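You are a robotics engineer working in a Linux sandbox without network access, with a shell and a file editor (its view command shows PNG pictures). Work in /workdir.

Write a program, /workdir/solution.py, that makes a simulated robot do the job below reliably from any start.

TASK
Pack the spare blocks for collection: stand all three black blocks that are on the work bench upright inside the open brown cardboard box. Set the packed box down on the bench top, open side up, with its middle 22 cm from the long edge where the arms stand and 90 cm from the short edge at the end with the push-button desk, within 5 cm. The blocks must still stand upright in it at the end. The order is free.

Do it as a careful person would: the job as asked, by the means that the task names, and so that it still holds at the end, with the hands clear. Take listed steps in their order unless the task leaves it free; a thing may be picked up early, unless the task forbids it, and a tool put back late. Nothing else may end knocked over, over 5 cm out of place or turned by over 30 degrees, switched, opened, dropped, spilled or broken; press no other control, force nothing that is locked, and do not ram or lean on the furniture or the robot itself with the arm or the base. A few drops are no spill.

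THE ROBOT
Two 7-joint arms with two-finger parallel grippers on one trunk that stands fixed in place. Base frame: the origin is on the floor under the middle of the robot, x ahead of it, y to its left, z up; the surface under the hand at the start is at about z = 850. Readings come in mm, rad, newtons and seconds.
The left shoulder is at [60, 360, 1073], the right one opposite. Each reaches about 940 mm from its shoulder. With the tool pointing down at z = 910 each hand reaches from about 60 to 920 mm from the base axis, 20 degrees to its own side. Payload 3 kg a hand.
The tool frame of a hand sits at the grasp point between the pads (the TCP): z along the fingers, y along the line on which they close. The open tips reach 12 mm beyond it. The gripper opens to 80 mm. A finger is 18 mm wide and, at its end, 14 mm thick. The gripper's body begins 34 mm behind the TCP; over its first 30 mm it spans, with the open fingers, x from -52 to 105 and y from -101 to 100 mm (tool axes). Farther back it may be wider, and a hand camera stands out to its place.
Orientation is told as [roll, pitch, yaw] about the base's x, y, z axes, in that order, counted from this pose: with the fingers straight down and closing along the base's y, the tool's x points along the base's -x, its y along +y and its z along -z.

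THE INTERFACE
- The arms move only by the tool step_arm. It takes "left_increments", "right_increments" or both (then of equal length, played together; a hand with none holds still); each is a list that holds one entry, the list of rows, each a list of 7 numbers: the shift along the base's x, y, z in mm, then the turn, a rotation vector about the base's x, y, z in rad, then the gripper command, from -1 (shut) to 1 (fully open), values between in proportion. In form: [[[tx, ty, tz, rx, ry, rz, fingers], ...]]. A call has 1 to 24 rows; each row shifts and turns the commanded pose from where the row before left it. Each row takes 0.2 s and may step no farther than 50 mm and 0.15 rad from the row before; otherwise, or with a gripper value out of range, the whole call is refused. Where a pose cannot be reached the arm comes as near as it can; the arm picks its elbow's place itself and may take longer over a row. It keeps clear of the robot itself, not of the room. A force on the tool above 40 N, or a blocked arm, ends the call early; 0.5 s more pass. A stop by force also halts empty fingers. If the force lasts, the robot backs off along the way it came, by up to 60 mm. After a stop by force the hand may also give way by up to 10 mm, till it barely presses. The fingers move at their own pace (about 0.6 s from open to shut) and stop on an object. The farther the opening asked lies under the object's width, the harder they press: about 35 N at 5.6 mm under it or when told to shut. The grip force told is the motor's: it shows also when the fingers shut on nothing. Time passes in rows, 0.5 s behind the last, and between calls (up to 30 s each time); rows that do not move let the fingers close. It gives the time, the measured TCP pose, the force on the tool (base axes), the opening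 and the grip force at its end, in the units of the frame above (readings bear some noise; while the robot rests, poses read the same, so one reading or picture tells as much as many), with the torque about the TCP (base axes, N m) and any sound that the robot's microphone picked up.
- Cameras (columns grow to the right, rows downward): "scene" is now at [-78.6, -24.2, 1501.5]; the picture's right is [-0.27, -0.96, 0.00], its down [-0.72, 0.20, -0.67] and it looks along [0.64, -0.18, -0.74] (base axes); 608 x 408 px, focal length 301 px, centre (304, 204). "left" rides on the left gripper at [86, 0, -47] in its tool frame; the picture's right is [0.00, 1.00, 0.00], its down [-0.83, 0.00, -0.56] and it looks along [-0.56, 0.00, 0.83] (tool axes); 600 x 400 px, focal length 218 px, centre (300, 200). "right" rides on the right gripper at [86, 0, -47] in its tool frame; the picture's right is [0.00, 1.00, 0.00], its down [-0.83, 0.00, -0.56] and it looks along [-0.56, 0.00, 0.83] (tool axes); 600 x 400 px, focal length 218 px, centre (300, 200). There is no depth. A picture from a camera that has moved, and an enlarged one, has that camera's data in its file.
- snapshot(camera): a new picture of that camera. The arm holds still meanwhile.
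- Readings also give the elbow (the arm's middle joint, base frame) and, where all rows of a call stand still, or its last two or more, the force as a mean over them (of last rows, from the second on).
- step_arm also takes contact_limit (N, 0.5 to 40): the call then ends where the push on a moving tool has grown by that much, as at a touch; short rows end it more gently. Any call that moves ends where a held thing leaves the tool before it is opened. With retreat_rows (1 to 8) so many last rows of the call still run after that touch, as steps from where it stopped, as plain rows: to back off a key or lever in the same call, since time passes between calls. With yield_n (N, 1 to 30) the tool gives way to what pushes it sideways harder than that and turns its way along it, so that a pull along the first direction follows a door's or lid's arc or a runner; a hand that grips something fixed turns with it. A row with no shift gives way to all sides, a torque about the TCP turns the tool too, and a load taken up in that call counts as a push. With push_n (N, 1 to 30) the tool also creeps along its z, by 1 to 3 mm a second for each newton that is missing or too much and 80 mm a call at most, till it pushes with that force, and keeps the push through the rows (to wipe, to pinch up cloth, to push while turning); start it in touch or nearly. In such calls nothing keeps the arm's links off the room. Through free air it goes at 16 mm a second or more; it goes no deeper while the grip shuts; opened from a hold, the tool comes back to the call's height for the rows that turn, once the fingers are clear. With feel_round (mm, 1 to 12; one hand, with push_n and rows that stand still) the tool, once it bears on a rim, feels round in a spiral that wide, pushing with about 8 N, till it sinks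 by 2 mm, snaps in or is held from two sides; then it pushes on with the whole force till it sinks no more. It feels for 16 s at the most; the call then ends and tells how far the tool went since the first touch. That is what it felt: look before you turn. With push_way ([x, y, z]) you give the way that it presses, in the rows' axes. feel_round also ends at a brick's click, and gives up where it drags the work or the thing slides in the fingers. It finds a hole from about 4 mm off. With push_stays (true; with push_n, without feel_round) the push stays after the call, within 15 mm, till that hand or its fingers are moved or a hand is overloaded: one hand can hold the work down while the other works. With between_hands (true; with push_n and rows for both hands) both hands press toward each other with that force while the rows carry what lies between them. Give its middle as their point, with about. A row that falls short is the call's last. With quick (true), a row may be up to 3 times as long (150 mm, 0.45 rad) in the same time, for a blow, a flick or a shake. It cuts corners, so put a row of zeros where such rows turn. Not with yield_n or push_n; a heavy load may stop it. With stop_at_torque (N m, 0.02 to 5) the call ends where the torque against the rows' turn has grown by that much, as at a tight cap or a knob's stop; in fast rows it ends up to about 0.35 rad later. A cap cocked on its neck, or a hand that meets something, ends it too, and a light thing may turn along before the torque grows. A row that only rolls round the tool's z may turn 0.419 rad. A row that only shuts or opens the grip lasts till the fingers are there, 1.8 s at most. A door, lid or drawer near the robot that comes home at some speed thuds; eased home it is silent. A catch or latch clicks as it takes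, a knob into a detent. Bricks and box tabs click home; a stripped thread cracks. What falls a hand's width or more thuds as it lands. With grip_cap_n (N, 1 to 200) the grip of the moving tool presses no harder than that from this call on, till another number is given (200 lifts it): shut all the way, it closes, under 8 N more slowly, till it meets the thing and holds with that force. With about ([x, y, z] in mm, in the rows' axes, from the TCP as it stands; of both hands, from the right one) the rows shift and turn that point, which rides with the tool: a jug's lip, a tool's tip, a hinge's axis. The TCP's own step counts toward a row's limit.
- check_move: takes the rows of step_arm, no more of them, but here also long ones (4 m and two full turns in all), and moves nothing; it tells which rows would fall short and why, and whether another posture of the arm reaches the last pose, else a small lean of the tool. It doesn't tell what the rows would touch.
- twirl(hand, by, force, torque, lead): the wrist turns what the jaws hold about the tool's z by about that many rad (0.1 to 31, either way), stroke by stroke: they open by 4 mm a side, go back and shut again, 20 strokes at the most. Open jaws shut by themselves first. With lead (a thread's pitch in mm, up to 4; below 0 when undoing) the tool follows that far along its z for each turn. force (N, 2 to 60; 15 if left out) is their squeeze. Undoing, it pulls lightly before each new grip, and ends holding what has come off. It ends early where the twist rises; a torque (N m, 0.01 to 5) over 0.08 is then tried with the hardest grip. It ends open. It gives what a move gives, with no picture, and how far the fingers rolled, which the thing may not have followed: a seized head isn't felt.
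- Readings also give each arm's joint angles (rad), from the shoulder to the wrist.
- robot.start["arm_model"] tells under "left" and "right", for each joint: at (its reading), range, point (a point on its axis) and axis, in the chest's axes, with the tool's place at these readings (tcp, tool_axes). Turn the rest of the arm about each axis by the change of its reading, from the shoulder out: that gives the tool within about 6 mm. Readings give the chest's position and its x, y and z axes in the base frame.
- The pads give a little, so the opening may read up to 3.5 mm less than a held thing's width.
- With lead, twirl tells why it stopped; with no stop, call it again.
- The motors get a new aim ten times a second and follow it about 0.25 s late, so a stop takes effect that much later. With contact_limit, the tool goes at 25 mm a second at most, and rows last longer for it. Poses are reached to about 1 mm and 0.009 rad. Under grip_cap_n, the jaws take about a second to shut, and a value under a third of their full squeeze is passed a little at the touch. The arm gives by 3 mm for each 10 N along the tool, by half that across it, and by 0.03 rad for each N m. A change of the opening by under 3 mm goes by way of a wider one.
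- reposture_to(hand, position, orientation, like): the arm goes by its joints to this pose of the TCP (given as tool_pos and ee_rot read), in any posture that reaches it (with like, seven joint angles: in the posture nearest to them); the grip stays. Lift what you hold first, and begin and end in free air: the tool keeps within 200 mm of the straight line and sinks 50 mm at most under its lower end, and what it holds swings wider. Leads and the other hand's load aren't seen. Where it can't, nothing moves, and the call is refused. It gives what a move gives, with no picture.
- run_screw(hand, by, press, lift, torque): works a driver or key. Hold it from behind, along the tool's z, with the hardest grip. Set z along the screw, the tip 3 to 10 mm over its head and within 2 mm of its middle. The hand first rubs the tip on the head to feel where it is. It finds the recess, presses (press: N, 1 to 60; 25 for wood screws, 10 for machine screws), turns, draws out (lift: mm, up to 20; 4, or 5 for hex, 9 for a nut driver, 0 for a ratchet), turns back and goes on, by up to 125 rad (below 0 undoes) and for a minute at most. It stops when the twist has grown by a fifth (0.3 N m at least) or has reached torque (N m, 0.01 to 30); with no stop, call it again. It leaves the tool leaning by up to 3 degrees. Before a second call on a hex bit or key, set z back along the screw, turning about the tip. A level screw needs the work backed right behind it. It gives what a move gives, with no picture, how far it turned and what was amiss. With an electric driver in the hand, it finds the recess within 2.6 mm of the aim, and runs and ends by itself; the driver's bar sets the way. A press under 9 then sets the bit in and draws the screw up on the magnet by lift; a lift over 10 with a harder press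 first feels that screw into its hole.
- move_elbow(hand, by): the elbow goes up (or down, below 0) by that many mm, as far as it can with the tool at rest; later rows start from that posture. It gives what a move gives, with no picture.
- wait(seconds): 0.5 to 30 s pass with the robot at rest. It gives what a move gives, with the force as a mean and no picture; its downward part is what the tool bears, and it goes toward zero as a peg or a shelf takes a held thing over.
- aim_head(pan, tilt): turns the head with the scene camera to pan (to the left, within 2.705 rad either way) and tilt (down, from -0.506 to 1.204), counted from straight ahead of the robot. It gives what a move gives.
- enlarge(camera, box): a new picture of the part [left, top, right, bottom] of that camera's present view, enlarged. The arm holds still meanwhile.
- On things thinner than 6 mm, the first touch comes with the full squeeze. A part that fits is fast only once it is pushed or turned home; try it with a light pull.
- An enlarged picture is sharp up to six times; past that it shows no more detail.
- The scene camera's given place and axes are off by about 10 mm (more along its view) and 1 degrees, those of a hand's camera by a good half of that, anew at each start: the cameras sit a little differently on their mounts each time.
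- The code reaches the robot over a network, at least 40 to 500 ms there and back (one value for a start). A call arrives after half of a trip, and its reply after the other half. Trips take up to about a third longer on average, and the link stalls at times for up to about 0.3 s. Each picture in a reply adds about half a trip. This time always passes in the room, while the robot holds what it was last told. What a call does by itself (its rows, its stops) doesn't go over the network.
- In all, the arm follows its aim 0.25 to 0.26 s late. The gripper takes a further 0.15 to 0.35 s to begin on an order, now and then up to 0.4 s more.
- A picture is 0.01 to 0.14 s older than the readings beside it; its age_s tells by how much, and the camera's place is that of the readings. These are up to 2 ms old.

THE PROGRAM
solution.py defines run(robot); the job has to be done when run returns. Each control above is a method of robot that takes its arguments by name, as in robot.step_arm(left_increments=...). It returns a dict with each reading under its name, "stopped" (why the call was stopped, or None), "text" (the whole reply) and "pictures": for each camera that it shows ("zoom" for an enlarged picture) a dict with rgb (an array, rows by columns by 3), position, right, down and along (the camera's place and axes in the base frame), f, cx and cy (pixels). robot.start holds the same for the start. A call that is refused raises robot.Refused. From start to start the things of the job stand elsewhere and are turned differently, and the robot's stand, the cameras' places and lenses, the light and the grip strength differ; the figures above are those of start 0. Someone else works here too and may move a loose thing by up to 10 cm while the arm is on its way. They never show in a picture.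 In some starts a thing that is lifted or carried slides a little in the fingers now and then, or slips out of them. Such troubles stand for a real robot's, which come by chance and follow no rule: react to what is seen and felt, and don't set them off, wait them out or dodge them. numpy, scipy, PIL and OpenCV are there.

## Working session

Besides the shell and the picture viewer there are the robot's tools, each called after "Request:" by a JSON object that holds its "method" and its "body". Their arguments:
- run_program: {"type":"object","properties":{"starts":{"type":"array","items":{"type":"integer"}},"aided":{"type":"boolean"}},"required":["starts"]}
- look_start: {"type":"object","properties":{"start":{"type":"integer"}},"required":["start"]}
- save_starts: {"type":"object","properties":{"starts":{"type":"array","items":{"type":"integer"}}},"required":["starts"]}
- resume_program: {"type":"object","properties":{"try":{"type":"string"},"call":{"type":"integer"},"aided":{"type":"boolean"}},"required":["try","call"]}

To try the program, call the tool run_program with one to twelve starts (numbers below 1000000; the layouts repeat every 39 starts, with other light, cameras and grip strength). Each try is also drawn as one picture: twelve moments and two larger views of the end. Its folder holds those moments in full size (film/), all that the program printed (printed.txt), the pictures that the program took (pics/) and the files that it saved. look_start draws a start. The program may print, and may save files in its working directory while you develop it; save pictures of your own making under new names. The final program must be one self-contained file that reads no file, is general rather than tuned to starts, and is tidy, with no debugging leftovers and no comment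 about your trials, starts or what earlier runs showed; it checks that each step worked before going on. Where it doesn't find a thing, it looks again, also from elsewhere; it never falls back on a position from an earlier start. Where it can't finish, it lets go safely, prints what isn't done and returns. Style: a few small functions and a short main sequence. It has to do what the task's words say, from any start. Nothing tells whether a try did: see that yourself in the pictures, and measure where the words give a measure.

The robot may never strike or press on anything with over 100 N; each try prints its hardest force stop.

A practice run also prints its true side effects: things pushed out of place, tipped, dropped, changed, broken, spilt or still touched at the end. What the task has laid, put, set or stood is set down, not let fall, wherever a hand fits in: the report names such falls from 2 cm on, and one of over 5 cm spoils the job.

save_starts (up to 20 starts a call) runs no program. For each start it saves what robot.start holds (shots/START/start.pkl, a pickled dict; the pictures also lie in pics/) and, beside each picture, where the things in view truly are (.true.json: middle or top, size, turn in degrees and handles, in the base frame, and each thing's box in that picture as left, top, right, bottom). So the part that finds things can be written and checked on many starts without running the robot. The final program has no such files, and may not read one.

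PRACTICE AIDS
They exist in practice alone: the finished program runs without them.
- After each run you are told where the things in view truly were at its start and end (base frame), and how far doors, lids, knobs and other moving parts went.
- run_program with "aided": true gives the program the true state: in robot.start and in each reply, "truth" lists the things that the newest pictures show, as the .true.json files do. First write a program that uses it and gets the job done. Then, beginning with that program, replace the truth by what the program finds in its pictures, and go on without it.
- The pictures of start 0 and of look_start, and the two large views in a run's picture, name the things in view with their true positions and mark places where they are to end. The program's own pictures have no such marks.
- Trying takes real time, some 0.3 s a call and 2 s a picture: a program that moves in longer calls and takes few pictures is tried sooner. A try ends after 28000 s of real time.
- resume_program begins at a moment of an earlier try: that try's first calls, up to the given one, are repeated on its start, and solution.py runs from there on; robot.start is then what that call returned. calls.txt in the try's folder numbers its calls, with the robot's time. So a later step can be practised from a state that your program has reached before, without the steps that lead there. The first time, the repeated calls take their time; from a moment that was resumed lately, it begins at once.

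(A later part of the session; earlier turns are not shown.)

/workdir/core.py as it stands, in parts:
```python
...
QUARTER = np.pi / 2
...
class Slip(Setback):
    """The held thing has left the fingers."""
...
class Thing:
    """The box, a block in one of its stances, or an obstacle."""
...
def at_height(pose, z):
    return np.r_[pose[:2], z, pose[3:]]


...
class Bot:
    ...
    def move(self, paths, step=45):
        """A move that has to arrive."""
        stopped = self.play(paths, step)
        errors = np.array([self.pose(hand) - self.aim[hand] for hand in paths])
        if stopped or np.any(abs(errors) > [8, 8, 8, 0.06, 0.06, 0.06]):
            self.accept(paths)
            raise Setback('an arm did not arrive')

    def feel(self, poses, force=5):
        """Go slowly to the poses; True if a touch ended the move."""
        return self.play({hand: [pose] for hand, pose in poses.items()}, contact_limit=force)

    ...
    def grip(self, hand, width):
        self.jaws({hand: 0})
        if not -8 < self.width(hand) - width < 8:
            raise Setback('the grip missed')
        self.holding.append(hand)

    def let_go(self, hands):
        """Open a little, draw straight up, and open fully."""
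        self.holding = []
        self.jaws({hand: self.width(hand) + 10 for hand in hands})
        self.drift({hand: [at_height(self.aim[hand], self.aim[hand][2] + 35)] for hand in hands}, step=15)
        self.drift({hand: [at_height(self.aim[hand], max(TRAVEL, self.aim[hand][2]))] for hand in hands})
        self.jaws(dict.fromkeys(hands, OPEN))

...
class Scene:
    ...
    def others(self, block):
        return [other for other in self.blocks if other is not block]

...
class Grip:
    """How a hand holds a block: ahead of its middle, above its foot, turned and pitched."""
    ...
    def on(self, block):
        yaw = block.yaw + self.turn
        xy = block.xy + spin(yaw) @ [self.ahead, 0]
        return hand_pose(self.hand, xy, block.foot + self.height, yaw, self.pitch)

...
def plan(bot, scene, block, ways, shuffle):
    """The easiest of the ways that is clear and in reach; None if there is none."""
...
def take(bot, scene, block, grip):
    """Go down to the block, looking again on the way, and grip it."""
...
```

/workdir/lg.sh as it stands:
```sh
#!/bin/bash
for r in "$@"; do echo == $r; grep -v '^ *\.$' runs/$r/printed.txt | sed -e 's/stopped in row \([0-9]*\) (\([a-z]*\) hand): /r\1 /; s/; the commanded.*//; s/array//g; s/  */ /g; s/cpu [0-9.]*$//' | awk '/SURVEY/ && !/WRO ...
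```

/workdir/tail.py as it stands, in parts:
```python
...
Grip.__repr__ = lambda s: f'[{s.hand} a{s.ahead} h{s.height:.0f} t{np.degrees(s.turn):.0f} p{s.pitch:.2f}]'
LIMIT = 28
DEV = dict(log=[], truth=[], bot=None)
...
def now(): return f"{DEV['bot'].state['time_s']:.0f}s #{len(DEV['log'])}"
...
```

Request:
{"method": "resume_program", "body": {"try": "045_start1031", "call": 414, "aided": true}}

```text
start 1031: the program ran to its end; ended at 1068 s after 168 calls; force stops 2, the hardest at 44 N; side effects: block was dropped, not set down; black block was let fall 21 cm into its place; picture: runs/047_start1031/film.png
truly, at the start (base frame, mm): black block middle [454.0, -70.0, 898.0], turned 66.0 degrees; black block middle [499.0, -209.0, 898.0], turned -118.0 degrees; black block middle [620.0, -478.0, 898.0], turned 5.0 degrees; open cardboard box middle [751.0, -120.0, 930.0], turned 164.0 degrees; work bench top [760.0, 100.0, 850.0], turned -90.0 degrees; pivot bush middle [702.0, -442.0, 863.0], turned -90.0 degrees; pivot bush middle [728.0, -458.0, 863.0], turned -50.0 degrees; pivot bush middle [727.0, -503.0, 864.0], turned -76.0 degrees; parts bin middle [760.0, -470.0, 885.0], turned -90.0 degrees; pivot bush middle [772.0, -434.0, 864.0], turned -131.0 degrees; pivot bush middle [774.0, -489.0, 864.0], turned 34.0 degrees; line start button middle [775.0, -625.0, 943.0], slid to -0.0 (shut 0.0, open 4.0)
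truly, at the end (base frame, mm): black block middle [521.0, -99.0, 904.0], turned -180.0 degrees; ship carton top [560.0, -98.0, 856.0], turned 90.0 degrees; black block middle [613.0, -55.0, 904.0], turned -180.0 degrees; black block middle [605.0, -127.0, 904.0], turned 1.0 degrees; open cardboard box middle [563.0, -96.0, 930.0], turned 90.0 degrees; work bench top [760.0, 100.0, 850.0], turned -90.0 degrees; plug gauge middle [676.0, 186.0, 856.0], turned -78.0 degrees
truly, parts that move: line start button slides from 0 (shut) to 4 (open) mm: -0 at the start, -0 to -0 on the way, -0 at the end; parts scale tare button slides from 0 (shut) to 2 (open) mm: -0 at the start, -0 to -0 on the way, -0 at the end; top bench drawer slides from 0 (shut) to 420 (open) mm: 0 at the start, 0 to 0 on the way, 0 at the end; far belt button slides from 0 (shut) to 4 (open) mm: -0 at the start, -0 to -0 on the way, -0 at the end; reset button slides from 0 (shut) to 4 (open) mm: -0 at the start, -0 to -0 on the way, -0 at the end; line direction switch turns from -40 (shut) to 40 (open) degrees: -40 at the start, -40 to -40 on the way, -40 at the end; stop button slides from 0 (shut) to 4 (open) mm: -0 at the start, -0 to -0 on the way, -0 at the end
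                                                                                                                                                                                                                                                                                                                                                                                                                                                                                                                                                                                                                                                                                                                                                                                                                                                                                                                                                                                                                                                                                                                                                                                                                                                                                                                                                                                                                                                                                                                                                                                                                                                                                                                                                                                                                                                                                                                                                                                                                                                                                                                                                                                                                                                                                                                                                                                                                                                                                                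                                                                                                  .
```

```bash
cd /workdir && W=260 ./lg.sh 047_start1031; head -5 runs/047_start1031/calls.txt; grep -v -E 'step_arm$|snapshot$|check_move$|reposture_to$' runs/047_start1031/calls.txt | head -30 | cut -c1-220
```

```text
== 047_start1031
788s #8 CAL [([-0.18, 0.11, 0.03], ([ 0.7, 5.5, 10.3])), ([-0.2, 0.06, -0.71], ([-1.9, -0.7, -2.7]))] [ 342. -998.] goal error [2. 2.]
809s #15 SURVEY <box 568 -96 88> [<upright 495 399 42>, <flat 370 -569 180>, <upright 616 -126 177 in>] 
809s #15 MOVE <upright 495 399 42> [left a0 h73 t180 p0.00] -> <upright 524 -94 -2 in> lifts [14, 180] lane 153 
875s #27 SURVEY <box 568 -96 88> [<flat 371 -569 180>, <upright 530 -96 177 in>, <upright 611 -126 177 in>] 
875s #27 MOVE <flat 371 -569 180> [right a22 h22 t180 p0.00] -> <flat 492 -573 -90> lifts [32] lane 150 
917s #29 ELBOW [1342.2, 1284.8] None
933s #36 SURVEY <box 568 -95 88> [<flat 495 -567 269>, <upright 530 -96 178 in>, <upright 612 -126 178 in>] 
933s #36 MOVE <flat 495 -567 269> [right a25 h21 t0 p0.79] -> <upright 495 -567 359> lifts [0] lane 153 
982s #43 SURVEY <box 568 -96 88> [<upright 500 -569 180>, <upright 530 -96 -3 in>, <upright 611 -125 -2 in>] 
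982s #43 MOVE <upright 500 -569 180> [right a0 h73 t180 p0.00] -> <upright 620 -56 178 in> lifts [14, 180] lane 158 
1006s #47 SAG -7 [1]
1033s #53 SURVEY <box 568 -96 88> [<upright 531 -96 179 in>, <upright 627 -57 -6 in>, <upright 611 -124 181 in>] 
1033s #53 BOX <box 568 -96 88> <box 562 -98 90>
1033s #53 HOLD {'left': (([157., 0.]), np.float64(-0.03)), 'right': (([-157., -0.]), np.float64(-0.03))} refused 0
1068s #60 SURVEY <box 562 -98 90> [<upright 606 -124 1 in>, <upright 525 -99 1 in>, <upright 619 -57 180 in>] 
Done.
1068s #60 END 
1 3.4 s step_arm
2 3.6 s snapshot
3 3.8 s snapshot
4 5.7 s step_arm
5 5.8 s snapshot
```

View /workdir/runs/047_start1031/film.png

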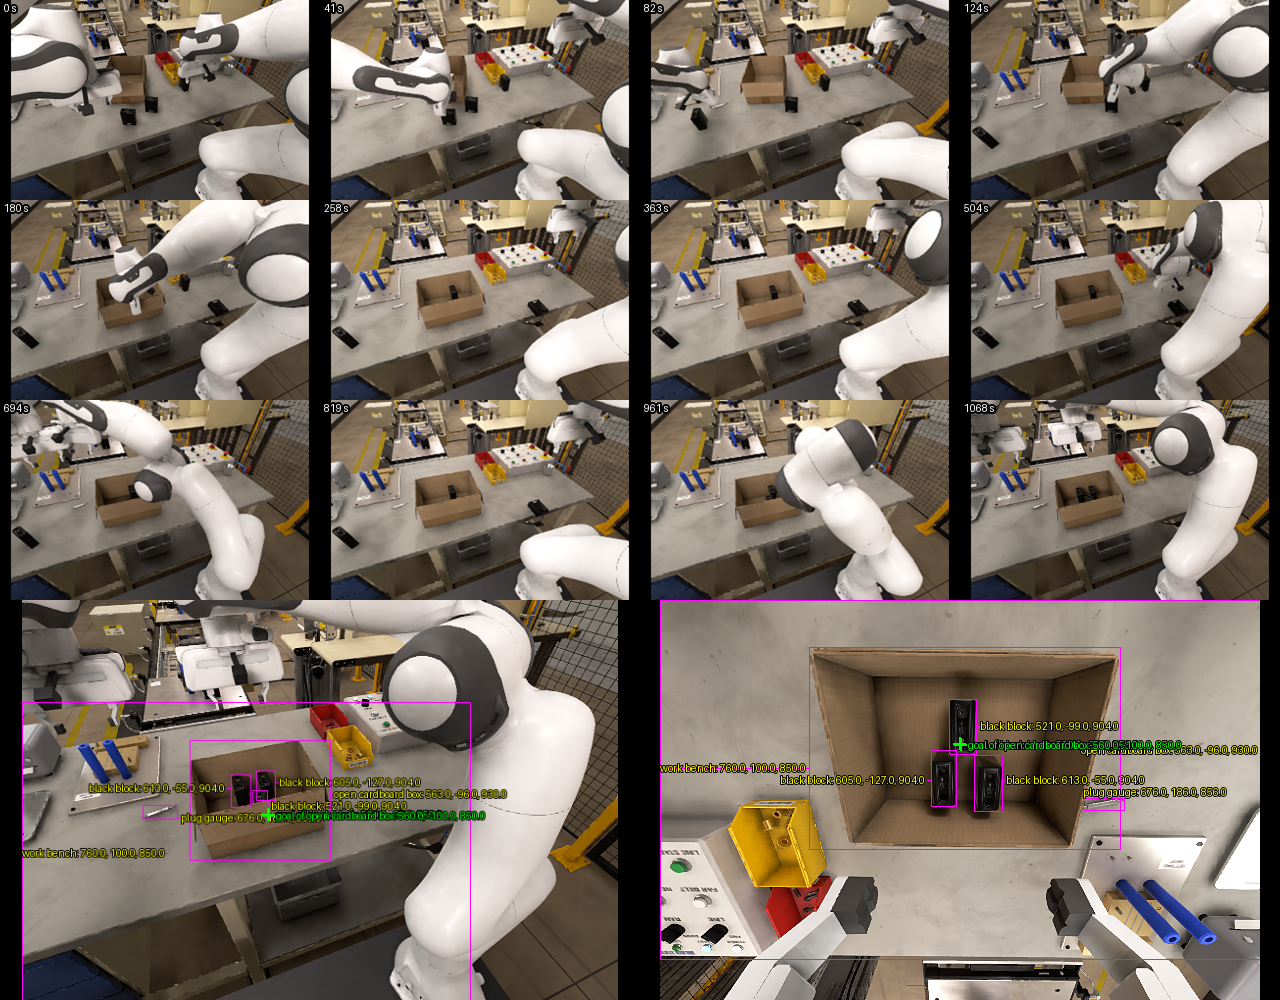

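```bash
cd /workdir && cat >> tail.py <<'E'
CASES = []
_transfer3 = transfer
def transfer(bot, scene, m):
    b = m.block
    if CASES and m.grip.hand == 'right' and m.target.boxed and not b.boxed:
        def ways():
            for yaw in (b.yaw, b.yaw + np.pi):
                for y in (330, 400, 470):
                    yield Grip('right', -3, 73, yaw - b.yaw - QUARTER, -QUARTER / 2), Grip('right', 25, 21, 0, QUARTER / 2), Thing('flat', *scene.corner + [170, y], -QUARTER)
        t = plan(bot, scene, b, list(ways()), 0)
        if t:
            print(now(), '  STAGE', CASES[0]); _transfer3(bot, scene, t)
            flat = t.target; sc = replace(scene, blocks=scene.others(b) + [flat]); x, y, yaw = CASES.pop(0)
            g = Grip('right', 0, 22, 0, 0); take(bot, sc, flat, g)
            end = g.on(Thing('flat', *scene.corner + [x, y], np.radians(yaw)))
            bot.move({'right': [at_height(bot.aim['right'], 1030), at_height(end, 1030)]}); bot.feel({'right': at_height(end, 922)})
            bot.let_go(['right']); raise Slip('staged')
    _transfer3(bot, scene, m)
E
cat core.py > solution.py && sed 's/^CASES = \[\]/CASES = [(423, 634, -90), (283, 518, -25), (325, 330, 20), (400, 625, 0)]/; s/^LIMIT = 28/LIMIT = 45/' tail.py >> solution.py
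```

```text
(no output)
```

Request:
{"method": "run_program", "body": {"starts": [1040,1042], "aided": true}}

```text
start 1040: the program ran to its end; ended at 2476 s after 1239 calls; force stops 0; side effects: none; picture: runs/048_start1040/film.png
truly, at the start (base frame, mm): black block middle [496.0, 135.0, 898.0], turned -56.0 degrees; black block middle [352.0, -111.0, 898.0], turned -103.0 degrees; black block middle [467.0, -315.0, 898.0], turned 131.0 degrees; open cardboard box middle [762.0, 3.0, 930.0], turned 89.0 degrees; pivot bush middle [652.0, -392.0, 863.0], turned -90.0 degrees; pivot bush middle [648.0, -422.0, 863.0], turned -70.0 degrees; plug gauge middle [626.0, 483.0, 856.0], turned -78.0 degrees; pivot bush middle [678.0, -408.0, 863.0], turned -50.0 degrees; pivot bush middle [677.0, -453.0, 864.0], turned -76.0 degrees; parts bin middle [710.0, -420.0, 885.0], turned -90.0 degrees; pivot bush middle [722.0, -385.0, 864.0], turned -131.0 degrees; pivot bush middle [724.0, -440.0, 864.0], turned 34.0 degrees; line start button middle [725.0, -575.0, 943.0], slid to -0.0 (shut 0.0, open 4.0); parts scale tare button middle [644.0, 585.0, 869.0], slid to -0.0 (shut 0.0, open 2.0)
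truly, at the end (base frame, mm): black block middle [604.0, -13.0, 904.0], turned 0.0 degrees; ship carton top [559.0, -50.0, 856.0], turned 90.0 degrees; black block middle [602.0, -86.0, 904.0], turned -179.0 degrees; black block middle [517.0, -50.0, 904.0], turned 0.0 degrees; open cardboard box middle [562.0, -48.0, 930.0], turned 90.0 degrees; work bench top [710.0, 150.0, 850.0], turned -90.0 degrees
truly, parts that move: line start button slides from 0 (shut) to 4 (open) mm: -0 at the start, -0 to -0 on the way, -0 at the end; parts scale tare button slides from 0 (shut) to 2 (open) mm: -0 at the start, -0 to -0 on the way, -0 at the end; stop button slides from 0 (shut) to 4 (open) mm: -0 at the start, -0 to -0 on the way, -0 at the end; reset button slides from 0 (shut) to 4 (open) mm: -0 at the start, -0 to -0 on the way, -0 at the end; emergency stop button slides from 0 (shut) to 7 (open) mm: 0 at the start, 0 to 0 on the way, 0 at the end; far belt button slides from 0 (shut) to 4 (open) mm: -0 at the start, -0 to -0 on the way, -0 at the end; near belt button slides from 0 (shut) to 4 (open) mm: -0 at the start, -0 to -0 on the way, -0 at the end
                                                                                                                                                                                                                                                                                                                                                                                                                                                                                                                                                                                                                                                                                                                                                                                                                                                                                                                                                                                                                                                                                                                                                                                                                                                               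                                                                                                                                                                                                                                                                                                                                                                                                                                                                                                                                                                                                                                                                                                                                                                                                                                                                                                                                                                                                                                                                                                                                                                                                                                                                                                                                   .

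start 1042: the program ran to its end; ended at 2268 s after 1204 calls; force stops 1, the hardest at 40 N; side effects: block tipped; picture: runs/048_start1042/film.png
truly, at the start (base frame, mm): black block middle [412.0, -53.0, 898.0], turned 94.0 degrees; ship carton top [770.0, -47.0, 856.0], turned -1.0 degrees; black block middle [378.0, -180.0, 898.0], turned 117.0 degrees; black block middle [547.0, -257.0, 898.0], turned 83.0 degrees; open cardboard box middle [772.0, -50.0, 930.0], turned -1.0 degrees; work bench top [760.0, 150.0, 850.0], turned -90.0 degrees; pivot bush middle [698.0, -422.0, 863.0], turned -70.0 degrees; pivot bush middle [702.0, -392.0, 863.0], turned -90.0 degrees; pivot bush middle [728.0, -408.0, 863.0], turned -50.0 degrees; pivot bush middle [727.0, -453.0, 864.0], turned -76.0 degrees; plug gauge middle [676.0, 307.0, 856.0], turned -78.0 degrees; parts bin middle [760.0, -420.0, 885.0], turned -90.0 degrees; line start button middle [775.0, -575.0, 943.0], slid to -0.0 (shut 0.0, open 4.0); pivot bush middle [772.0, -384.0, 864.0], turned -131.0 degrees; pivot bush middle [774.0, -439.0, 864.0], turned 34.0 degrees; stop button middle [775.0, -670.0, 943.0], slid to -0.0 (shut 0.0, open 4.0)
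truly, at the end (base frame, mm): black block middle [608.0, -4.0, 904.0], turned -179.0 degrees; black block middle [609.0, -82.0, 904.0], turned 1.0 degrees; black block middle [522.0, -628.0, 868.0], turned 0.0 degrees; open cardboard box middle [564.0, -46.0, 930.0], turned -89.0 degrees; work bench top [760.0, 150.0, 850.0], turned -90.0 degrees; stop button middle [775.0, -670.0, 943.0], slid to -0.0 (shut 0.0, open 4.0); oil cup middle [660.0, -820.0, 885.0], turned -90.0 degrees; reset button middle [775.0, -765.0, 943.0], slid to -0.0 (shut 0.0, open 4.0); pivot bush middle [729.0, -462.0, 864.0], turned -72.0 degrees; emergency stop button middle [775.0, -862.0, 965.0], slid to 0.0 (shut 0.0, open 7.0); pivot bush middle [776.0, -445.0, 864.0], turned 38.0 degrees; parts bin middle [762.0, -427.0, 885.0], turned -86.0 degrees
truly, parts that move: line start button slides from 0 (shut) to 4 (open) mm: -0 at the start, -0 to -0 on the way, -0 at the end; stop button slides from 0 (shut) to 4 (open) mm: -0 at the start, -0 to -0 on the way, -0 at the end; parts scale tare button slides from 0 (shut) to 2 (open) mm: -0 at the start, -0 to -0 on the way, -0 at the end; reset button slides from 0 (shut) to 4 (open) mm: -0 at the start, -0 to -0 on the way, -0 at the end; emergency stop button slides from 0 (shut) to 7 (open) mm: 0 at the start, 0 to 0 on the way, 0 at the end; far belt button slides from 0 (shut) to 4 (open) mm: -0 at the start, -0 to -0 on the way, -0 at the end; near belt button slides from 0 (shut) to 4 (open) mm: -0 at the start, -0 to -0 on the way, -0 at the end; air valve lever turns from 0 (shut) to 90 (open) degrees: 0 at the start, 0 to 0 on the way, 0 at the end
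                                                                                                                                                                                                                                                                                                                                                                                                                                                                                                                                                                                                                                                                                                                                                                                                                                                                                                                                                                                                                                                                                                                                                                                                                                                                                                                                                                                                                                                                                                                                                                                                                                                                                                                                                                                                                                                                                                                                                                                                                                                                                                                                                                                                                                                                                                                                                                                                                                                                                                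                                                                                                  .
```

```bash
cd /workdir && W=190 ./lg.sh 048_start1040 048_start1042 | grep -v ELBOW | sed 's/<box [^>]*> //; s/<upright [^>]* in>,\? \?//g'
```

```text
== 048_start1040
11s #8 CAL [([-0.27, 0.34, 0.42], ([-5.7, 1.6, -1.9])), ([-0.23, 0.18, 0.29], ([-1.8, 4.2, -1.3]))] [ 292. -948.] goal error [2. 2.]
26s #13 SURVEY [<upright 466 -315 -52>, <upright 497 134 125>, <upright 353 -112 81>] 
26s #13 MOVE <upright 497 134 125> [left a0 h73 t180 p0.00] -> <upright 472 282 180> lifts [20] lane 180 
72s #20 SURVEY [<upright 466 -315 127>, <upright 467 279 183>, <upright 354 -112 81>] 
72s #20 MOVE <upright 466 -315 127> [right a0 h73 t180 p0.00] -> <upright 472 -523 180> lifts [20] lane 180 
116s #27 SURVEY [<upright 468 278 182>, <upright 471 -525 -8>, <upright 353 -112 81>] 
116s #27 MOVE <upright 353 -112 81> [right a0 h73 t0 p0.00] -> <upright 472 -383 0> lifts [20] lane 180 
160s #34 SURVEY [<upright 469 -383 -4>, <upright 467 279 1>, <upright 471 -525 -8>] 
160s #34 BOX <box 560 -48 90>
160s #34 HOLD {'left': (([ 0., 117.]), np.float64(-1.59))} refused 0
202s #40 SURVEY [<upright 472 -384 175>, <upright 471 279 180>, <upright 474 -525 180>] 
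202s #40 MOVE <upright 472 -384 175> [right a0 h73 t180 p0.00] -> lifts [14, 179] lane 180 
258s #50 SURVEY [<upright 474 -525 180>, <upright 470 280 1>, ] 
258s #50 MOVE <upright 470 280 1> [left a0 h73 t0 p0.00] -> lifts [14, 179] lane 178 
312s #60 SURVEY [<upright 473 -525 179>, ] 
312s #60 STAGE (423, 634, -90)
312s #60 MOVE <upright 473 -525 179> [right a-3 h73 t90 p-0.79] -> <flat 462 -478 -90> lifts [92] lane 170 
Looking again: the block has been moved.
326s #62 at [(([ 469.5, -524.8, 978.9, -0. , -0.8, -1.6]), 80.1)] 
344s #67 SURVEY [<upright 474 -525 180>, ] 
344s #67 STAGE (423, 634, -90)
344s #67 MOVE <upright 474 -525 180> [right a-3 h73 t90 p-0.79] -> <flat 462 -478 -90> lifts [92] lane 170 
Looking again: the block has been moved.
359s #69 at [(([ 470.7, -524. , 977.8, 0. , -0.8, -1.6]), 80.1)] 
393s #78 SURVEY [<upright 474 -524 -0>, ] 
393s #78 DRAG <upright 474 -524 -0> ('right', 0, ([ 473.6, -524.3, 959. , 0. , 0. , 0.8]), ([ -0., -100.])) 
445s #85 SURVEY [<flat 474 -579 271>, ] 
445s #85 MOVE <flat 474 -579 271> [right a25 h21 t0 p0.79] -> <upright 474 -579 361> lifts [0] lane 182 
504s #92 SURVEY [<upright 479 -580 1>, ] 
504s #92 STAGE (423, 634, -90)
504s #92 MOVE <upright 479 -580 1> [right a-3 h73 t-90 p-0.79] -> <flat 462 -548 -90> lifts [92] lane 170 
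Looking again: the block has been moved.
518s #94 at [(([ 475.2, -578.8, 977.2, 0. , -0.8, -1.6]), 80.1)] 
538s #99 SURVEY [<upright 478 -581 181>, ] 
538s #99 STAGE (423, 634, -90)
538s #99 MOVE <upright 478 -581 181> [right a-3 h73 t90 p-0.79] -> <flat 462 -548 -90> lifts [92] lane 170 
Looking again: the block has been moved.
552s #101 at [(([ 475.3, -578.5, 977.7, 0. , -0.8, -1.6]), 80.1)] 
590s #110 SURVEY [<upright 478 -580 -0>, ] 
590s #110 DRAG <upright 478 -580 -0> ('right', 0, ([ 478.3, -580.1, 959. , 0. , 0. , 0. ]), ([ -0., -100.])) 
642s #117 SURVEY [<flat 477 -626 271>, ] 
642s #117 MOVE <flat 477 -626 271> [right a25 h21 t0 p0.79] -> <upright 477 -626 361> lifts [0] lane 185 
702s #124 SURVEY [<upright 480 -628 2>, ] 
702s #124 STAGE (423, 634, -90)
702s #124 MOVE <upright 480 -628 2> [right a-3 h73 t-90 p-0.79] -> <flat 462 -618 -90> lifts [92] lane 170 
732s #126 LOWER True dz 15.3 width 72.2 [-0.4, -1.2, -3.8] r1 the force on the tool changed by as much as was asked
Looking again: staged.
772s #128 at [(([ 714.8, -313.9, 1079.8, 0. , -0. , -1.6]), 79.8)] 
797s #135 SURVEY [<flat 711 -307 269>] 
797s #135 MOVE <flat 711 -307 269> [right a0 h22 t180 p0.35] -> <flat 472 -523 -90> lifts [32, 32, 32] lane 225 
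828s #137 LOWER True dz 6.0 width 72.2 [-0.3, 0.4, -2.6] r2 the force on the tool changed by as much as was asked
855s #144 SURVEY [<flat 474 -522 271>, ] 
855s #144 MOVE <flat 474 -522 271> [right a25 h21 t0 p0.79] -> <upright 474 -522 361> lifts [0] lane 182 
904s #151 SURVEY [<upright 477 -521 181>, ] 
904s #151 STAGE (283, 518, -25)
904s #151 MOVE <upright 477 -521 181> [right a-3 h73 t90 p-0.79] -> <flat 462 -478 -90> lifts [92] lane 170 
Looking again: the block has been moved.
919s #153 at [(([ 474.3, -519.8, 978.9, 0. , -0.8, -1.6]), 79.9)] 
938s #158 SURVEY [<upright 477 -521 1>, ] 
938s #158 STAGE (283, 518, -25)
938s #158 MOVE <upright 477 -521 1> [right a-3 h73 t-90 p-0.79] -> <flat 462 -478 -90> lifts [92] lane 170 
Looking again: the block has been moved.
952s #160 at [(([ 475.2, -520. , 978.2, 0. , -0.8, -1.6]), 79.9)] 
987s #169 SURVEY [<upright 477 -521 0>, ] 
987s #169 DRAG <upright 477 -521 0> ('right', 0, ([ 476.5, -520.8, 959. , 0. , 0. , 0.8]), ([ -0., -100.])) 
1040s #176 SURVEY [<flat 476 -576 272>, ] 
1040s #176 MOVE <flat 476 -576 272> [right a25 h21 t0 p0.79] -> <upright 476 -576 362> lifts [0] lane 184 
1100s #183 SURVEY [<upright 479 -578 1>, ] 
1100s #183 STAGE (283, 518, -25)
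1100s #183 MOVE <upright 479 -578 1> [right a-3 h73 t-90 p-0.79] -> <flat 462 -548 -90> lifts [92] lane 170 
Looking again: the block has been moved.
1114s #185 at [(([ 475.6, -575.6, 978.7, -0. , -0.8, -1.5]), 80.0)] 
1132s #190 SURVEY [<upright 479 -578 181>, ] 
1132s #190 STAGE (283, 518, -25)
1132s #190 MOVE <upright 479 -578 181> [right a-3 h73 t90 p-0.79] -> <flat 462 -548 -90> lifts [92] lane 170 
Looking again: the block has been moved.
1146s #192 at [(([ 477. , -575.1, 978. , -0. , -0.8, -1.5]), 80.0)] 
1181s #201 SURVEY [<upright 479 -577 181>, ] 
1181s #201 DRAG <upright 479 -577 181> ('right', 0, ([ 478.9, -576.6, 959. , 0. , 0. , 0. ]), ([ -0., -100.])) 
1236s #208 SURVEY [<flat 478 -601 270>, ] 
1236s #208 MOVE <flat 478 -601 270> [right a25 h21 t0 p0.79] -> <upright 478 -601 360> lifts [0] lane 186 
1298s #215 SURVEY [<upright 482 -603 -0>, ] 
1298s #215 STAGE (283, 518, -25)
1298s #215 MOVE <upright 482 -603 -0> [right a-3 h73 t-90 p-0.79] -> <flat 462 -548 -90> lifts [92] lane 170 
1328s #217 LOWER True dz 21.0 width 71.8 [0.6, 0.7, -4.1] r1 the force on the tool changed by as much as was asked
Looking again: staged.
1367s #219 at [(([ 573.9, -431.5, 1079.6, -0. , 0. , -0.4]), 80.1)] 
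1389s #226 SURVEY [<flat 529 -439 334>, ] 
1389s #226 MOVE <flat 529 -439 334> [right a0 h22 t0 p0.00] -> <flat 472 -523 -90> lifts [32] lane 180 
 BIN [<bin 722 -423 1>] [([7., 0.])]
1450s #235 SURVEY [<flat 474 -518 270>, ] 
1450s #235 MOVE <flat 474 -518 270> [right a25 h21 t0 p0.79] -> <upright 474 -518 360> lifts [0] lane 182 
 BIN [<bin 723 -423 1>] [([8., 0.])]
1509s #242 SURVEY [<upright 477 -518 180>, ] 
1509s #242 STAGE (325, 330, 20)
1509s #242 MOVE <upright 477 -518 180> [right a-3 h73 t90 p-0.79] -> <flat 462 -478 -90> lifts [92] lane 170 
Looking again: the block has been moved.
1525s #244 at [(([ 474.5, -515.3, 978.8, 0. , -0.8, -1.6]), 79.9)] 
1545s #249 SURVEY [<upright 477 -518 180>, ] 
1545s #249 STAGE (325, 330, 20)
1545s #249 MOVE <upright 477 -518 180> [right a-3 h73 t90 p-0.79] -> <flat 462 -478 -90> lifts [92] lane 170 
Looking again: the block has been moved.
1561s #251 at [(([ 474.1, -515.2, 977.5, -0. , -0.8, -1.6]), 79.9)] 
 BIN [<bin 721 -422 1>] [([6., 1.])]
1600s #260 SURVEY [<upright 477 -518 1>, ] 
1600s #260 DRAG <upright 477 -518 1> ('right', 0, ([ 476.6, -517.7, 959. , 0. , 0. , 0.8]), ([ -0., -100.])) 
 BIN [<bin 722 -422 0>] [([7., 1.])]
1654s #267 SURVEY [<flat 476 -567 271>, ] 
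1654s #267 MOVE <flat 476 -567 271> [right a25 h21 t0 p0.79] -> <upright 476 -567 361> lifts [0] lane 184 
 BIN [<bin 722 -422 0>] [([7., 1.])]
1714s #274 SURVEY [<upright 479 -569 1>, ] 
1714s #274 STAGE (325, 330, 20)
1714s #274 MOVE <upright 479 -569 1> [right a-3 h73 t-90 p-0.79] -> <flat 462 -548 -90> lifts [92] lane 170 
Looking again: the block has been moved.
1730s #276 at [(([ 477. , -566.6, 979.2, -0. , -0.8, -1.6]), 80.2)] 
1748s #281 SURVEY [<upright 479 -568 181>, ] 
1748s #281 STAGE (325, 330, 20)
1748s #281 MOVE <upright 479 -568 181> [right a-3 h73 t90 p-0.79] -> <flat 462 -548 -90> lifts [92] lane 170 
Looking again: the block has been moved.
1763s #283 at [(([ 477.5, -564.4, 979.4, 0. , -0.8, -1.6]), 80.2)] 
 BIN [<bin 723 -422 0>] [([8., 1.])]
1796s #292 SURVEY [<upright 479 -568 -0>, ] 
1796s #292 DRAG <upright 479 -568 -0> ('right', 0, ([ 478.8, -568.1, 959. , 0. , 0. , -0. ]), ([ -0., -100.])) 
 BIN [<bin 723 -422 0>] [([8., 1.])]
1848s #299 SURVEY [<flat 479 -618 272>, ] 
1848s #299 MOVE <flat 479 -618 272> [right a25 h21 t0 p0.79] -> <upright 479 -618 362> lifts [0] lane 187 
 BIN [<bin 722 -422 0>] [([7., 1.])]
1905s #306 SURVEY [<upright 482 -622 0>, ] 
1905s #306 STAGE (325, 330, 20)
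1905s #306 MOVE <upright 482 -622 0> [right a-3 h73 t-90 p-0.79] -> <flat 462 -618 -90> lifts [92] lane 170 
1934s #308 LOWER True dz 4.6 width 76.5 [0.7, -0.5, -3.2] r2 the force on the tool changed by as much as was asked
Looking again: staged.
1973s #310 at [(([ 617.7, -618.4, 1079.3, 0. , 0. , 0.3]), 79.9)] 
 BIN [<bin 722 -422 0>] [([7., 1.])]
2001s #317 SURVEY [<flat 583 -617 385>, ] 
2001s #317 MOVE <flat 583 -617 385> [right a0 h22 t0 p0.00] -> <flat 472 -628 -90> lifts [32, 32, 32] lane 225 
 BIN [<bin 722 -423 1>] [([7., 0.])]
2058s #326 SURVEY [<flat 473 -623 269>, ] 
2058s #326 MOVE <flat 473 -623 269> [right a25 h21 t0 p0.79] -> <upright 473 -623 359> lifts [0] lane 181 
 BIN [<bin 722 -422 1>] [([7., 1.])]
2116s #333 SURVEY [<upright 474 -625 181>, ] 
2116s #333 STAGE (400, 625, 0)
2116s #333 MOVE <upright 474 -625 181> [right a-3 h73 t90 p-0.79] -> <flat 462 -618 -90> lifts [92] lane 170 
Looking again: staged.
2185s #337 at [(([ 692.2, -324.6, 1079.8, -0. , -0. , 0. ]), 80.0)] 
 BIN [<bin 723 -426 2>] [([ 8., -3.])]
2210s #344 SURVEY [<flat 684 -332 -1>] 
2210s #344 DRAG <flat 684 -332 -1> ('right', 0, ([ 684.3, -332. , 899. , 0. , 0. , 0.8]), ([-100., 0.])) 
 BIN [<bin 722 -425 -0>] [([ 7., -2.])]
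2263s #351 SURVEY [<flat 586 -324 -4>, ] 
2263s #351 DRAG <flat 586 -324 -4> ('right', 0, ([ 586. , -324.2, 899. , 0. , 0. , 0.8]), ([-86.6, -50. ])) 
 BIN [<bin 722 -426 1>] [([ 7., -3.])]
2314s #358 SURVEY [<flat 500 -371 -1>, ] 
2314s #358 MOVE <flat 500 -371 -1> [right a0 h22 t0 p0.00] -> <flat 472 -523 -90> lifts [32] lane 180 
 BIN [<bin 722 -425 1>] [([ 7., -2.])]
2373s #367 SURVEY [<flat 477 -518 271>, ] 
2373s #367 MOVE <flat 477 -518 271> [right a25 h21 t0 p0.79] -> <upright 477 -518 361> lifts [0] lane 185 
 BIN [<bin 723 -426 1>] [([ 8., -3.])]
2429s #374 SURVEY [<upright 481 -518 182>, ] 
2429s #374 MOVE <upright 481 -518 182> [right a0 h73 t180 p0.00] -> lifts [14, 180] lane 180 
2476s #379 at [(([ 516.1, -49.7, 1080.6, 0. , -0. , 3.1]), 80.0)] 
Not done: 0 blocks are left to pack and the box is not delivered (practice limit).
2476s #379 END 
== 048_start1042
10s #8 CAL [([0.05, -0.53, 0.19], ([-1.3, 8. , 6.6])), ([-0.45, -0.58, -0.38], ([-2.1, -5.9, -1.9]))] [ 342. -948.] goal error [2. 2.]
25s #13 SURVEY [<upright 550 -257 83>, <upright 379 -178 114>, <upright 413 -52 95>] 
25s #13 MOVE <upright 413 -52 95> [left a0 h73 t180 p0.00] -> <upright 522 317 180> lifts [20] lane 180 
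80s #20 SURVEY [<upright 550 -256 83>, <upright 521 318 3>, <upright 380 -179 114>] 
80s #20 MOVE <upright 550 -256 83> [right a0 h73 t0 p0.00] -> <upright 522 -558 0> lifts [20] lane 180 
124s #27 SURVEY [<upright 521 318 4>, <upright 523 -559 -3>, <upright 380 -180 -68>] 
124s #27 MOVE <upright 380 -180 -68> [right a0 h73 t180 p0.00] -> <upright 492 -418 180> lifts [20] lane 150 
166s #34 SURVEY [<upright 492 -418 175>, <upright 521 318 3>, <upright 523 -560 -4>] 
166s #34 BOX <box 560 -48 90>
166s #34 HOLD {'right': (([ 0., 117.]), np.float64(3.13))} refused 0
215s #40 SURVEY [<upright 493 -418 -0>, <upright 521 317 181>, <upright 522 -559 181>] 
215s #40 MOVE <upright 493 -418 -0> [right a0 h73 t0 p0.00] -> lifts [14, 179] lane 151 
265s #50 SURVEY [<upright 521 317 181>, <upright 521 -560 179>, ] 
265s #50 MOVE <upright 521 317 181> [left a0 h73 t180 p0.00] -> lifts [14, 179] lane 179 
316s #60 SURVEY [<upright 522 -560 -0>, ] 
316s #60 STAGE (423, 634, -90)
316s #60 MOVE <upright 522 -560 -0> [right a-3 h73 t-90 p-0.79] -> <flat 512 -548 -90> lifts [92] lane 170 
Looking again: the block has been moved.
332s #62 at [(([ 522.7, -558.6, 977.2, -0. , -0.8, -1.4]), 79.8)] 
348s #67 SURVEY [<upright 522 -559 2>, ] 
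348s #67 STAGE (423, 634, -90)
348s #67 MOVE <upright 522 -559 2> [right a-3 h73 t-90 p-0.79] -> <flat 512 -548 -90> lifts [92] lane 170 
Looking again: the block has been moved.
362s #69 at [(([ 520.7, -559.6, 978.5, 0. , -0.8, -1.4]), 79.8)] 
395s #78 SURVEY [<upright 523 -559 185>, ] 
395s #78 DRAG <upright 523 -559 185> ('right', 0, ([ 522.6, -558.9, 959. , 0. , 0. , 0. ]), ([ -0., -100.])) 
443s #85 SURVEY [<flat 520 -613 271>, ] 
443s #85 MOVE <flat 520 -613 271> [right a25 h21 t0 p0.79] -> <upright 520 -613 361> lifts [0] lane 178 
500s #92 SURVEY [<upright 522 -615 -2>, ] 
500s #92 STAGE (423, 634, -90)
500s #92 MOVE <upright 522 -615 -2> [right a-3 h73 t-90 p-0.79] -> <flat 512 -548 -90> lifts [92] lane 170 
Looking again: the block has been moved.
513s #94 at [(([ 520.1, -613.5, 978.2, -0. , -0.8, -1.4]), 79.8)] 
529s #99 SURVEY [<upright 522 -614 179>, ] 
529s #99 STAGE (423, 634, -90)
529s #99 MOVE <upright 522 -614 179> [right a-3 h73 t90 p-0.79] -> <flat 512 -548 -90> lifts [92] lane 170 
Looking again: the block has been moved.
544s #101 at [(([ 518.8, -615.4, 977.7, 0. , -0.8, -1.5]), 79.8)] 
577s #110 SURVEY [<upright 521 -614 180>, ] 
577s #110 DRAG <upright 521 -614 180> ('right', 0, ([ 520.6, -614. , 959. , 0. , 0. , 0. ]), ([ -0., -100.])) 
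628s #117 SURVEY [<flat 522 -623 271>, ] 
628s #117 MOVE <flat 522 -623 271> [right a25 h21 t0 p0.79] -> <upright 522 -623 361> lifts [0] lane 180 
680s #124 SURVEY [<upright 523 -624 -1>, ] 
680s #124 STAGE (423, 634, -90)
680s #124 MOVE <upright 523 -624 -1> [right a-3 h73 t-90 p-0.79] -> <flat 512 -548 -90> lifts [92] lane 170 
Looking again: the block has been moved.
693s #126 at [(([ 520.7, -623. , 978.6, 0. , -0.8, -1.5]), 79.9)] 
711s #131 SURVEY [<upright 524 -625 -0>, ] 
711s #131 STAGE (423, 634, -90)
711s #131 MOVE <upright 524 -625 -0> [right a-3 h73 t-90 p-0.79] -> <flat 512 -548 -90> lifts [92] lane 170 
Looking again: the block has been moved.
724s #133 at [(([ 520.5, -621.9, 981.7, -0. , -0.8, -1.6]), 79.9)] 
754s #142 SURVEY [<upright 524 -624 -0>, ] 
754s #142 DRAG <upright 524 -624 -0> ('right', 0, ([ 523.6, -623.6, 959. , 0. , 0. , 0. ]), ([ -0., -100.])) 
802s #149 SURVEY [<flat 524 -652 270>, ] 
802s #149 MOVE <flat 524 -652 270> [right a25 h21 t0 p0.79] -> <upright 524 -652 360> lifts [0] lane 182 
858s #156 SURVEY [<upright 525 -650 -0>, ] 
858s #156 STAGE (423, 634, -90)
858s #156 MOVE <upright 525 -650 -0> [right a-3 h73 t-90 p-0.79] -> <flat 512 -618 -90> lifts [92] lane 170 
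Looking again: the block has been moved.
872s #158 at [(([ 522.7, -649. , 978.1, 0. , -0.8, -1.6]), 80.0)] 
888s #163 SURVEY [<upright 525 -652 179>, ] 
888s #163 STAGE (423, 634, -90)
888s #163 MOVE <upright 525 -652 179> [right a-3 h73 t90 p-0.79] -> <flat 512 -618 -90> lifts [92] lane 170 
Looking again: staged.
952s #167 at [(([ 764.4, -315.1, 1081.2, -0. , 0. , -1.6]), 79.9)] 
970s #174 SURVEY [<flat 763 -318 271>] 
970s #174 MOVE <flat 763 -318 271> [right a0 h22 t180 p0.35] -> <flat 522 -523 -90> lifts [98, 32, 32] lane 225 
Looking again: the hand met something.
993s #176 at [(([ 768.2, -312.5, 888.2, -0. , 0.3, 1.5]), 79.9)] r4 the arm was blocked (forearm on something outside); the com
1026s #185 SURVEY [<flat 765 -317 270>] 
1026s #185 DRAG <flat 765 -317 270> ('right', 0, ([ 764.8, -317.4, 899. , 0. , 0. , 0.8]), ([-100., 0.])) 
1077s #192 SURVEY [<flat 668 -310 271>] 
1077s #192 MOVE <flat 668 -310 271> [right a0 h22 t180 p0.35] -> <flat 522 -523 -90> lifts [32, 32, 32] lane 225 
Looking again: the hand met something.
1100s #194 at [(([ 667.5, -309.3, 885.3, -0. , 0.3, 1.5]), 79.6)] r4 the arm was blocked (forearm on something outside); the com
1126s #201 SURVEY [<flat 666 -310 270>] 
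1126s #201 MOVE <flat 666 -310 270> [right a0 h22 t180 p0.35] -> <flat 522 -523 -90> lifts [32, 32, 32] lane 225 
Looking again: the hand met something.
1146s #203 at [(([ 667.9, -312.6, 885. , -0. , 0.3, 1.5]), 79.6)] r4 the arm was blocked (forearm on something outside); the com
1180s #212 SURVEY [<flat 665 -311 270>] 
1180s #212 DRAG <flat 665 -311 270> ('right', 0, ([ 665. , -310.6, 899. , 0. , 0. , 1.6]), ([-86.6, -50. ])) 
 BIN [<bin 767 -429 5>] [([ 2., -6.])]
1235s #219 SURVEY [<flat 583 -356 274>, ] 
1235s #219 MOVE <flat 583 -356 274> [right a0 h22 t180 p0.00] -> <flat 522 -523 -90> lifts [32, 42, 32] lane 225 
 BIN [<bin 766 -429 4>] [([ 1., -6.])]
1294s #228 SURVEY [<flat 525 -517 271>, ] 
1294s #228 MOVE <flat 525 -517 271> [right a25 h21 t0 p0.79] -> <upright 525 -517 361> lifts [0] lane 183 
1346s #235 SURVEY [<upright 526 -519 178>, ] 
1346s #235 STAGE (283, 518, -25)
1346s #235 MOVE <upright 526 -519 178> [right a-3 h73 t90 p-0.79] -> <flat 512 -478 -90> lifts [92] lane 170 
Looking again: the block has been moved.
1361s #237 at [(([ 522.7, -519.7, 976.7, 0. , -0.8, -1.4]), 80.0)] 
 BIN [<bin 766 -429 5>] [([ 1., -6.])]
1379s #242 SURVEY [<upright 527 -518 180>, ] 
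1379s #242 STAGE (283, 518, -25)
1379s #242 MOVE <upright 527 -518 180> [right a-3 h73 t90 p-0.79] -> <flat 512 -478 -90> lifts [92] lane 170 
Looking again: the block has been moved.
1394s #244 at [(([ 525.6, -517.2, 979.3, -0. , -0.8, -1.4]), 80.0)] 
1427s #253 SURVEY [<upright 527 -519 -0>, ] 
1427s #253 DRAG <upright 527 -519 -0> ('right', 0, ([ 526.5, -518.7, 959. , 0. , 0. , 0.8]), ([ -0., -100.])) 
 BIN [<bin 766 -429 5>] [([ 1., -6.])]
1479s #260 SURVEY [<flat 525 -573 270>, ] 
1479s #260 MOVE <flat 525 -573 270> [right a25 h21 t0 p0.79] -> <upright 525 -573 360> lifts [0] lane 183 
 BIN [<bin 766 -429 5>] [([ 1., -6.])]
1534s #267 SURVEY [<upright 529 -577 0>, ] 
1534s #267 STAGE (283, 518, -25)
1534s #267 MOVE <upright 529 -577 0> [right a-3 h73 t-90 p-0.79] -> <flat 512 -548 -90> lifts [92] lane 170 
Looking again: the block has been moved.
1551s #269 at [(([ 526.4, -577.7, 978.4, 0. , -0.8, -1.7]), 80.1)] 
 BIN [<bin 766 -429 5>] [([ 1., -6.])]
1571s #274 SURVEY [<upright 528 -576 1>, ] 
1571s #274 STAGE (283, 518, -25)
1571s #274 MOVE <upright 528 -576 1> [right a-3 h73 t-90 p-0.79] -> <flat 512 -548 -90> lifts [92] lane 170 
Looking again: staged.
1639s #278 at [(([ 624.4, -430.3, 1081.3, 0. , 0. , -0.4]), 79.9)] 
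 BIN [<bin 771 -429 5>] [([ 6., -6.])]
1661s #285 SURVEY [<flat 595 -426 328>, ] 
1661s #285 MOVE <flat 595 -426 328> [right a-22 h22 t0 p0.00] -> <flat 522 -523 -90> lifts [32, 32, 32] lane 225 
 BIN [<bin 769 -429 5>] [([ 4., -6.])]
1719s #294 SURVEY [<flat 524 -521 270>, ] 
1719s #294 MOVE <flat 524 -521 270> [right a25 h21 t0 p0.79] -> <upright 524 -521 360> lifts [0] lane 182 
 BIN [<bin 770 -429 5>] [([ 5., -6.])]
1774s #301 SURVEY [<upright 525 -520 179>, ] 
1774s #301 STAGE (325, 330, 20)
1774s #301 MOVE <upright 525 -520 179> [right a-3 h73 t90 p-0.79] -> <flat 512 -478 -90> lifts [92] lane 170 
Looking again: the block has been moved.
1790s #303 at [(([ 523.8, -518.4, 977.4, 0. , -0.8, -1.6]), 79.9)] 
 BIN [<bin 770 -429 5>] [([ 5., -6.])]
1807s #308 SURVEY [<upright 525 -519 -2>, ] 
1807s #308 STAGE (325, 330, 20)
1807s #308 MOVE <upright 525 -519 -2> [right a-3 h73 t-90 p-0.79] -> <flat 512 -478 -90> lifts [92] lane 170 
Looking again: the block has been moved.
1821s #310 at [(([ 524.2, -518.4, 977.3, -0. , -0.8, -1.5]), 79.9)] 
 BIN [<bin 769 -428 4>] [([ 4., -5.])]
1852s #319 SURVEY [<upright 525 -519 181>, ] 
1852s #319 DRAG <upright 525 -519 181> ('right', 0, ([ 524.9, -518.7, 959. , 0. , 0. , 0.8]), ([ -0., -100.])) 
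 BIN [<bin 771 -428 4>] [([ 6., -5.])]
1905s #326 SURVEY [<flat 525 -563 270>, ] 
1905s #326 MOVE <flat 525 -563 270> [right a25 h21 t0 p0.79] -> <upright 525 -563 360> lifts [0] lane 183 
 BIN [<bin 770 -429 5>] [([ 5., -6.])]
1959s #333 SURVEY [<upright 528 -565 179>, ] 
1959s #333 STAGE (325, 330, 20)
1959s #333 MOVE <upright 528 -565 179> [right a-3 h73 t90 p-0.79] -> <flat 512 -548 -90> lifts [92] lane 170 
Looking again: the block has been moved.
1976s #335 at [(([ 528.2, -565.9, 976.5, 0. , -0.8, -1.5]), 80.1)] 
 BIN [<bin 770 -429 5>] [([ 5., -6.])]
1995s #340 SURVEY [<upright 528 -565 180>, ] 
1995s #340 STAGE (325, 330, 20)
1995s #340 MOVE <upright 528 -565 180> [right a-3 h73 t90 p-0.79] -> <flat 512 -548 -90> lifts [92] lane 170 
Looking again: the block has been moved.
2011s #342 at [(([ 527.1, -567.8, 975.8, 0. , -0.8, -1.4]), 80.1)] 
 BIN [<bin 769 -429 4>] [([ 4., -6.])]
2043s #351 SURVEY [<upright 528 -564 180>, ] 
2043s #351 DRAG <upright 528 -564 180> ('right', 0, ([ 528.1, -564.4, 959. , 0. , 0. , 0. ]), ([ -0., -100.])) 
 BIN [<bin 770 -429 5>] [([ 5., -6.])]
2094s #358 SURVEY [<flat 528 -611 271>, ] 
2094s #358 MOVE <flat 528 -611 271> [right a25 h21 t0 p0.79] -> <upright 528 -611 361> lifts [0] lane 186 
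 BIN [<bin 770 -429 4>] [([ 5., -6.])]
2147s #365 SURVEY [<upright 532 -613 1>, ] 
2147s #365 STAGE (325, 330, 20)
2147s #365 MOVE <upright 532 -613 1> [right a-3 h73 t-90 p-0.79] -> <flat 512 -548 -90> lifts [92] lane 170 
Looking again: staged.
2214s #369 at [(([ 665.5, -619.3, 1081.7, 0. , 0. , 0.3]), 79.9)] 
 BIN [<bin 770 -429 4>] [([ 5., -6.])]
2232s #376 SURVEY [<flat 618 -627 0>, ] 
2232s #376 MOVE <flat 618 -627 0> [right a0 h22 t0 p0.00] -> <flat 522 -628 -90> lifts [32, 32, 32] lane 225 
2268s #378 at [(([ 521. , -629.3, 1079.7, 0. , 0. , -1.6]), 79.8)] 
Not done: 1 blocks are left to pack and the box is not delivered (practice limit).
2268s #378 END 
```

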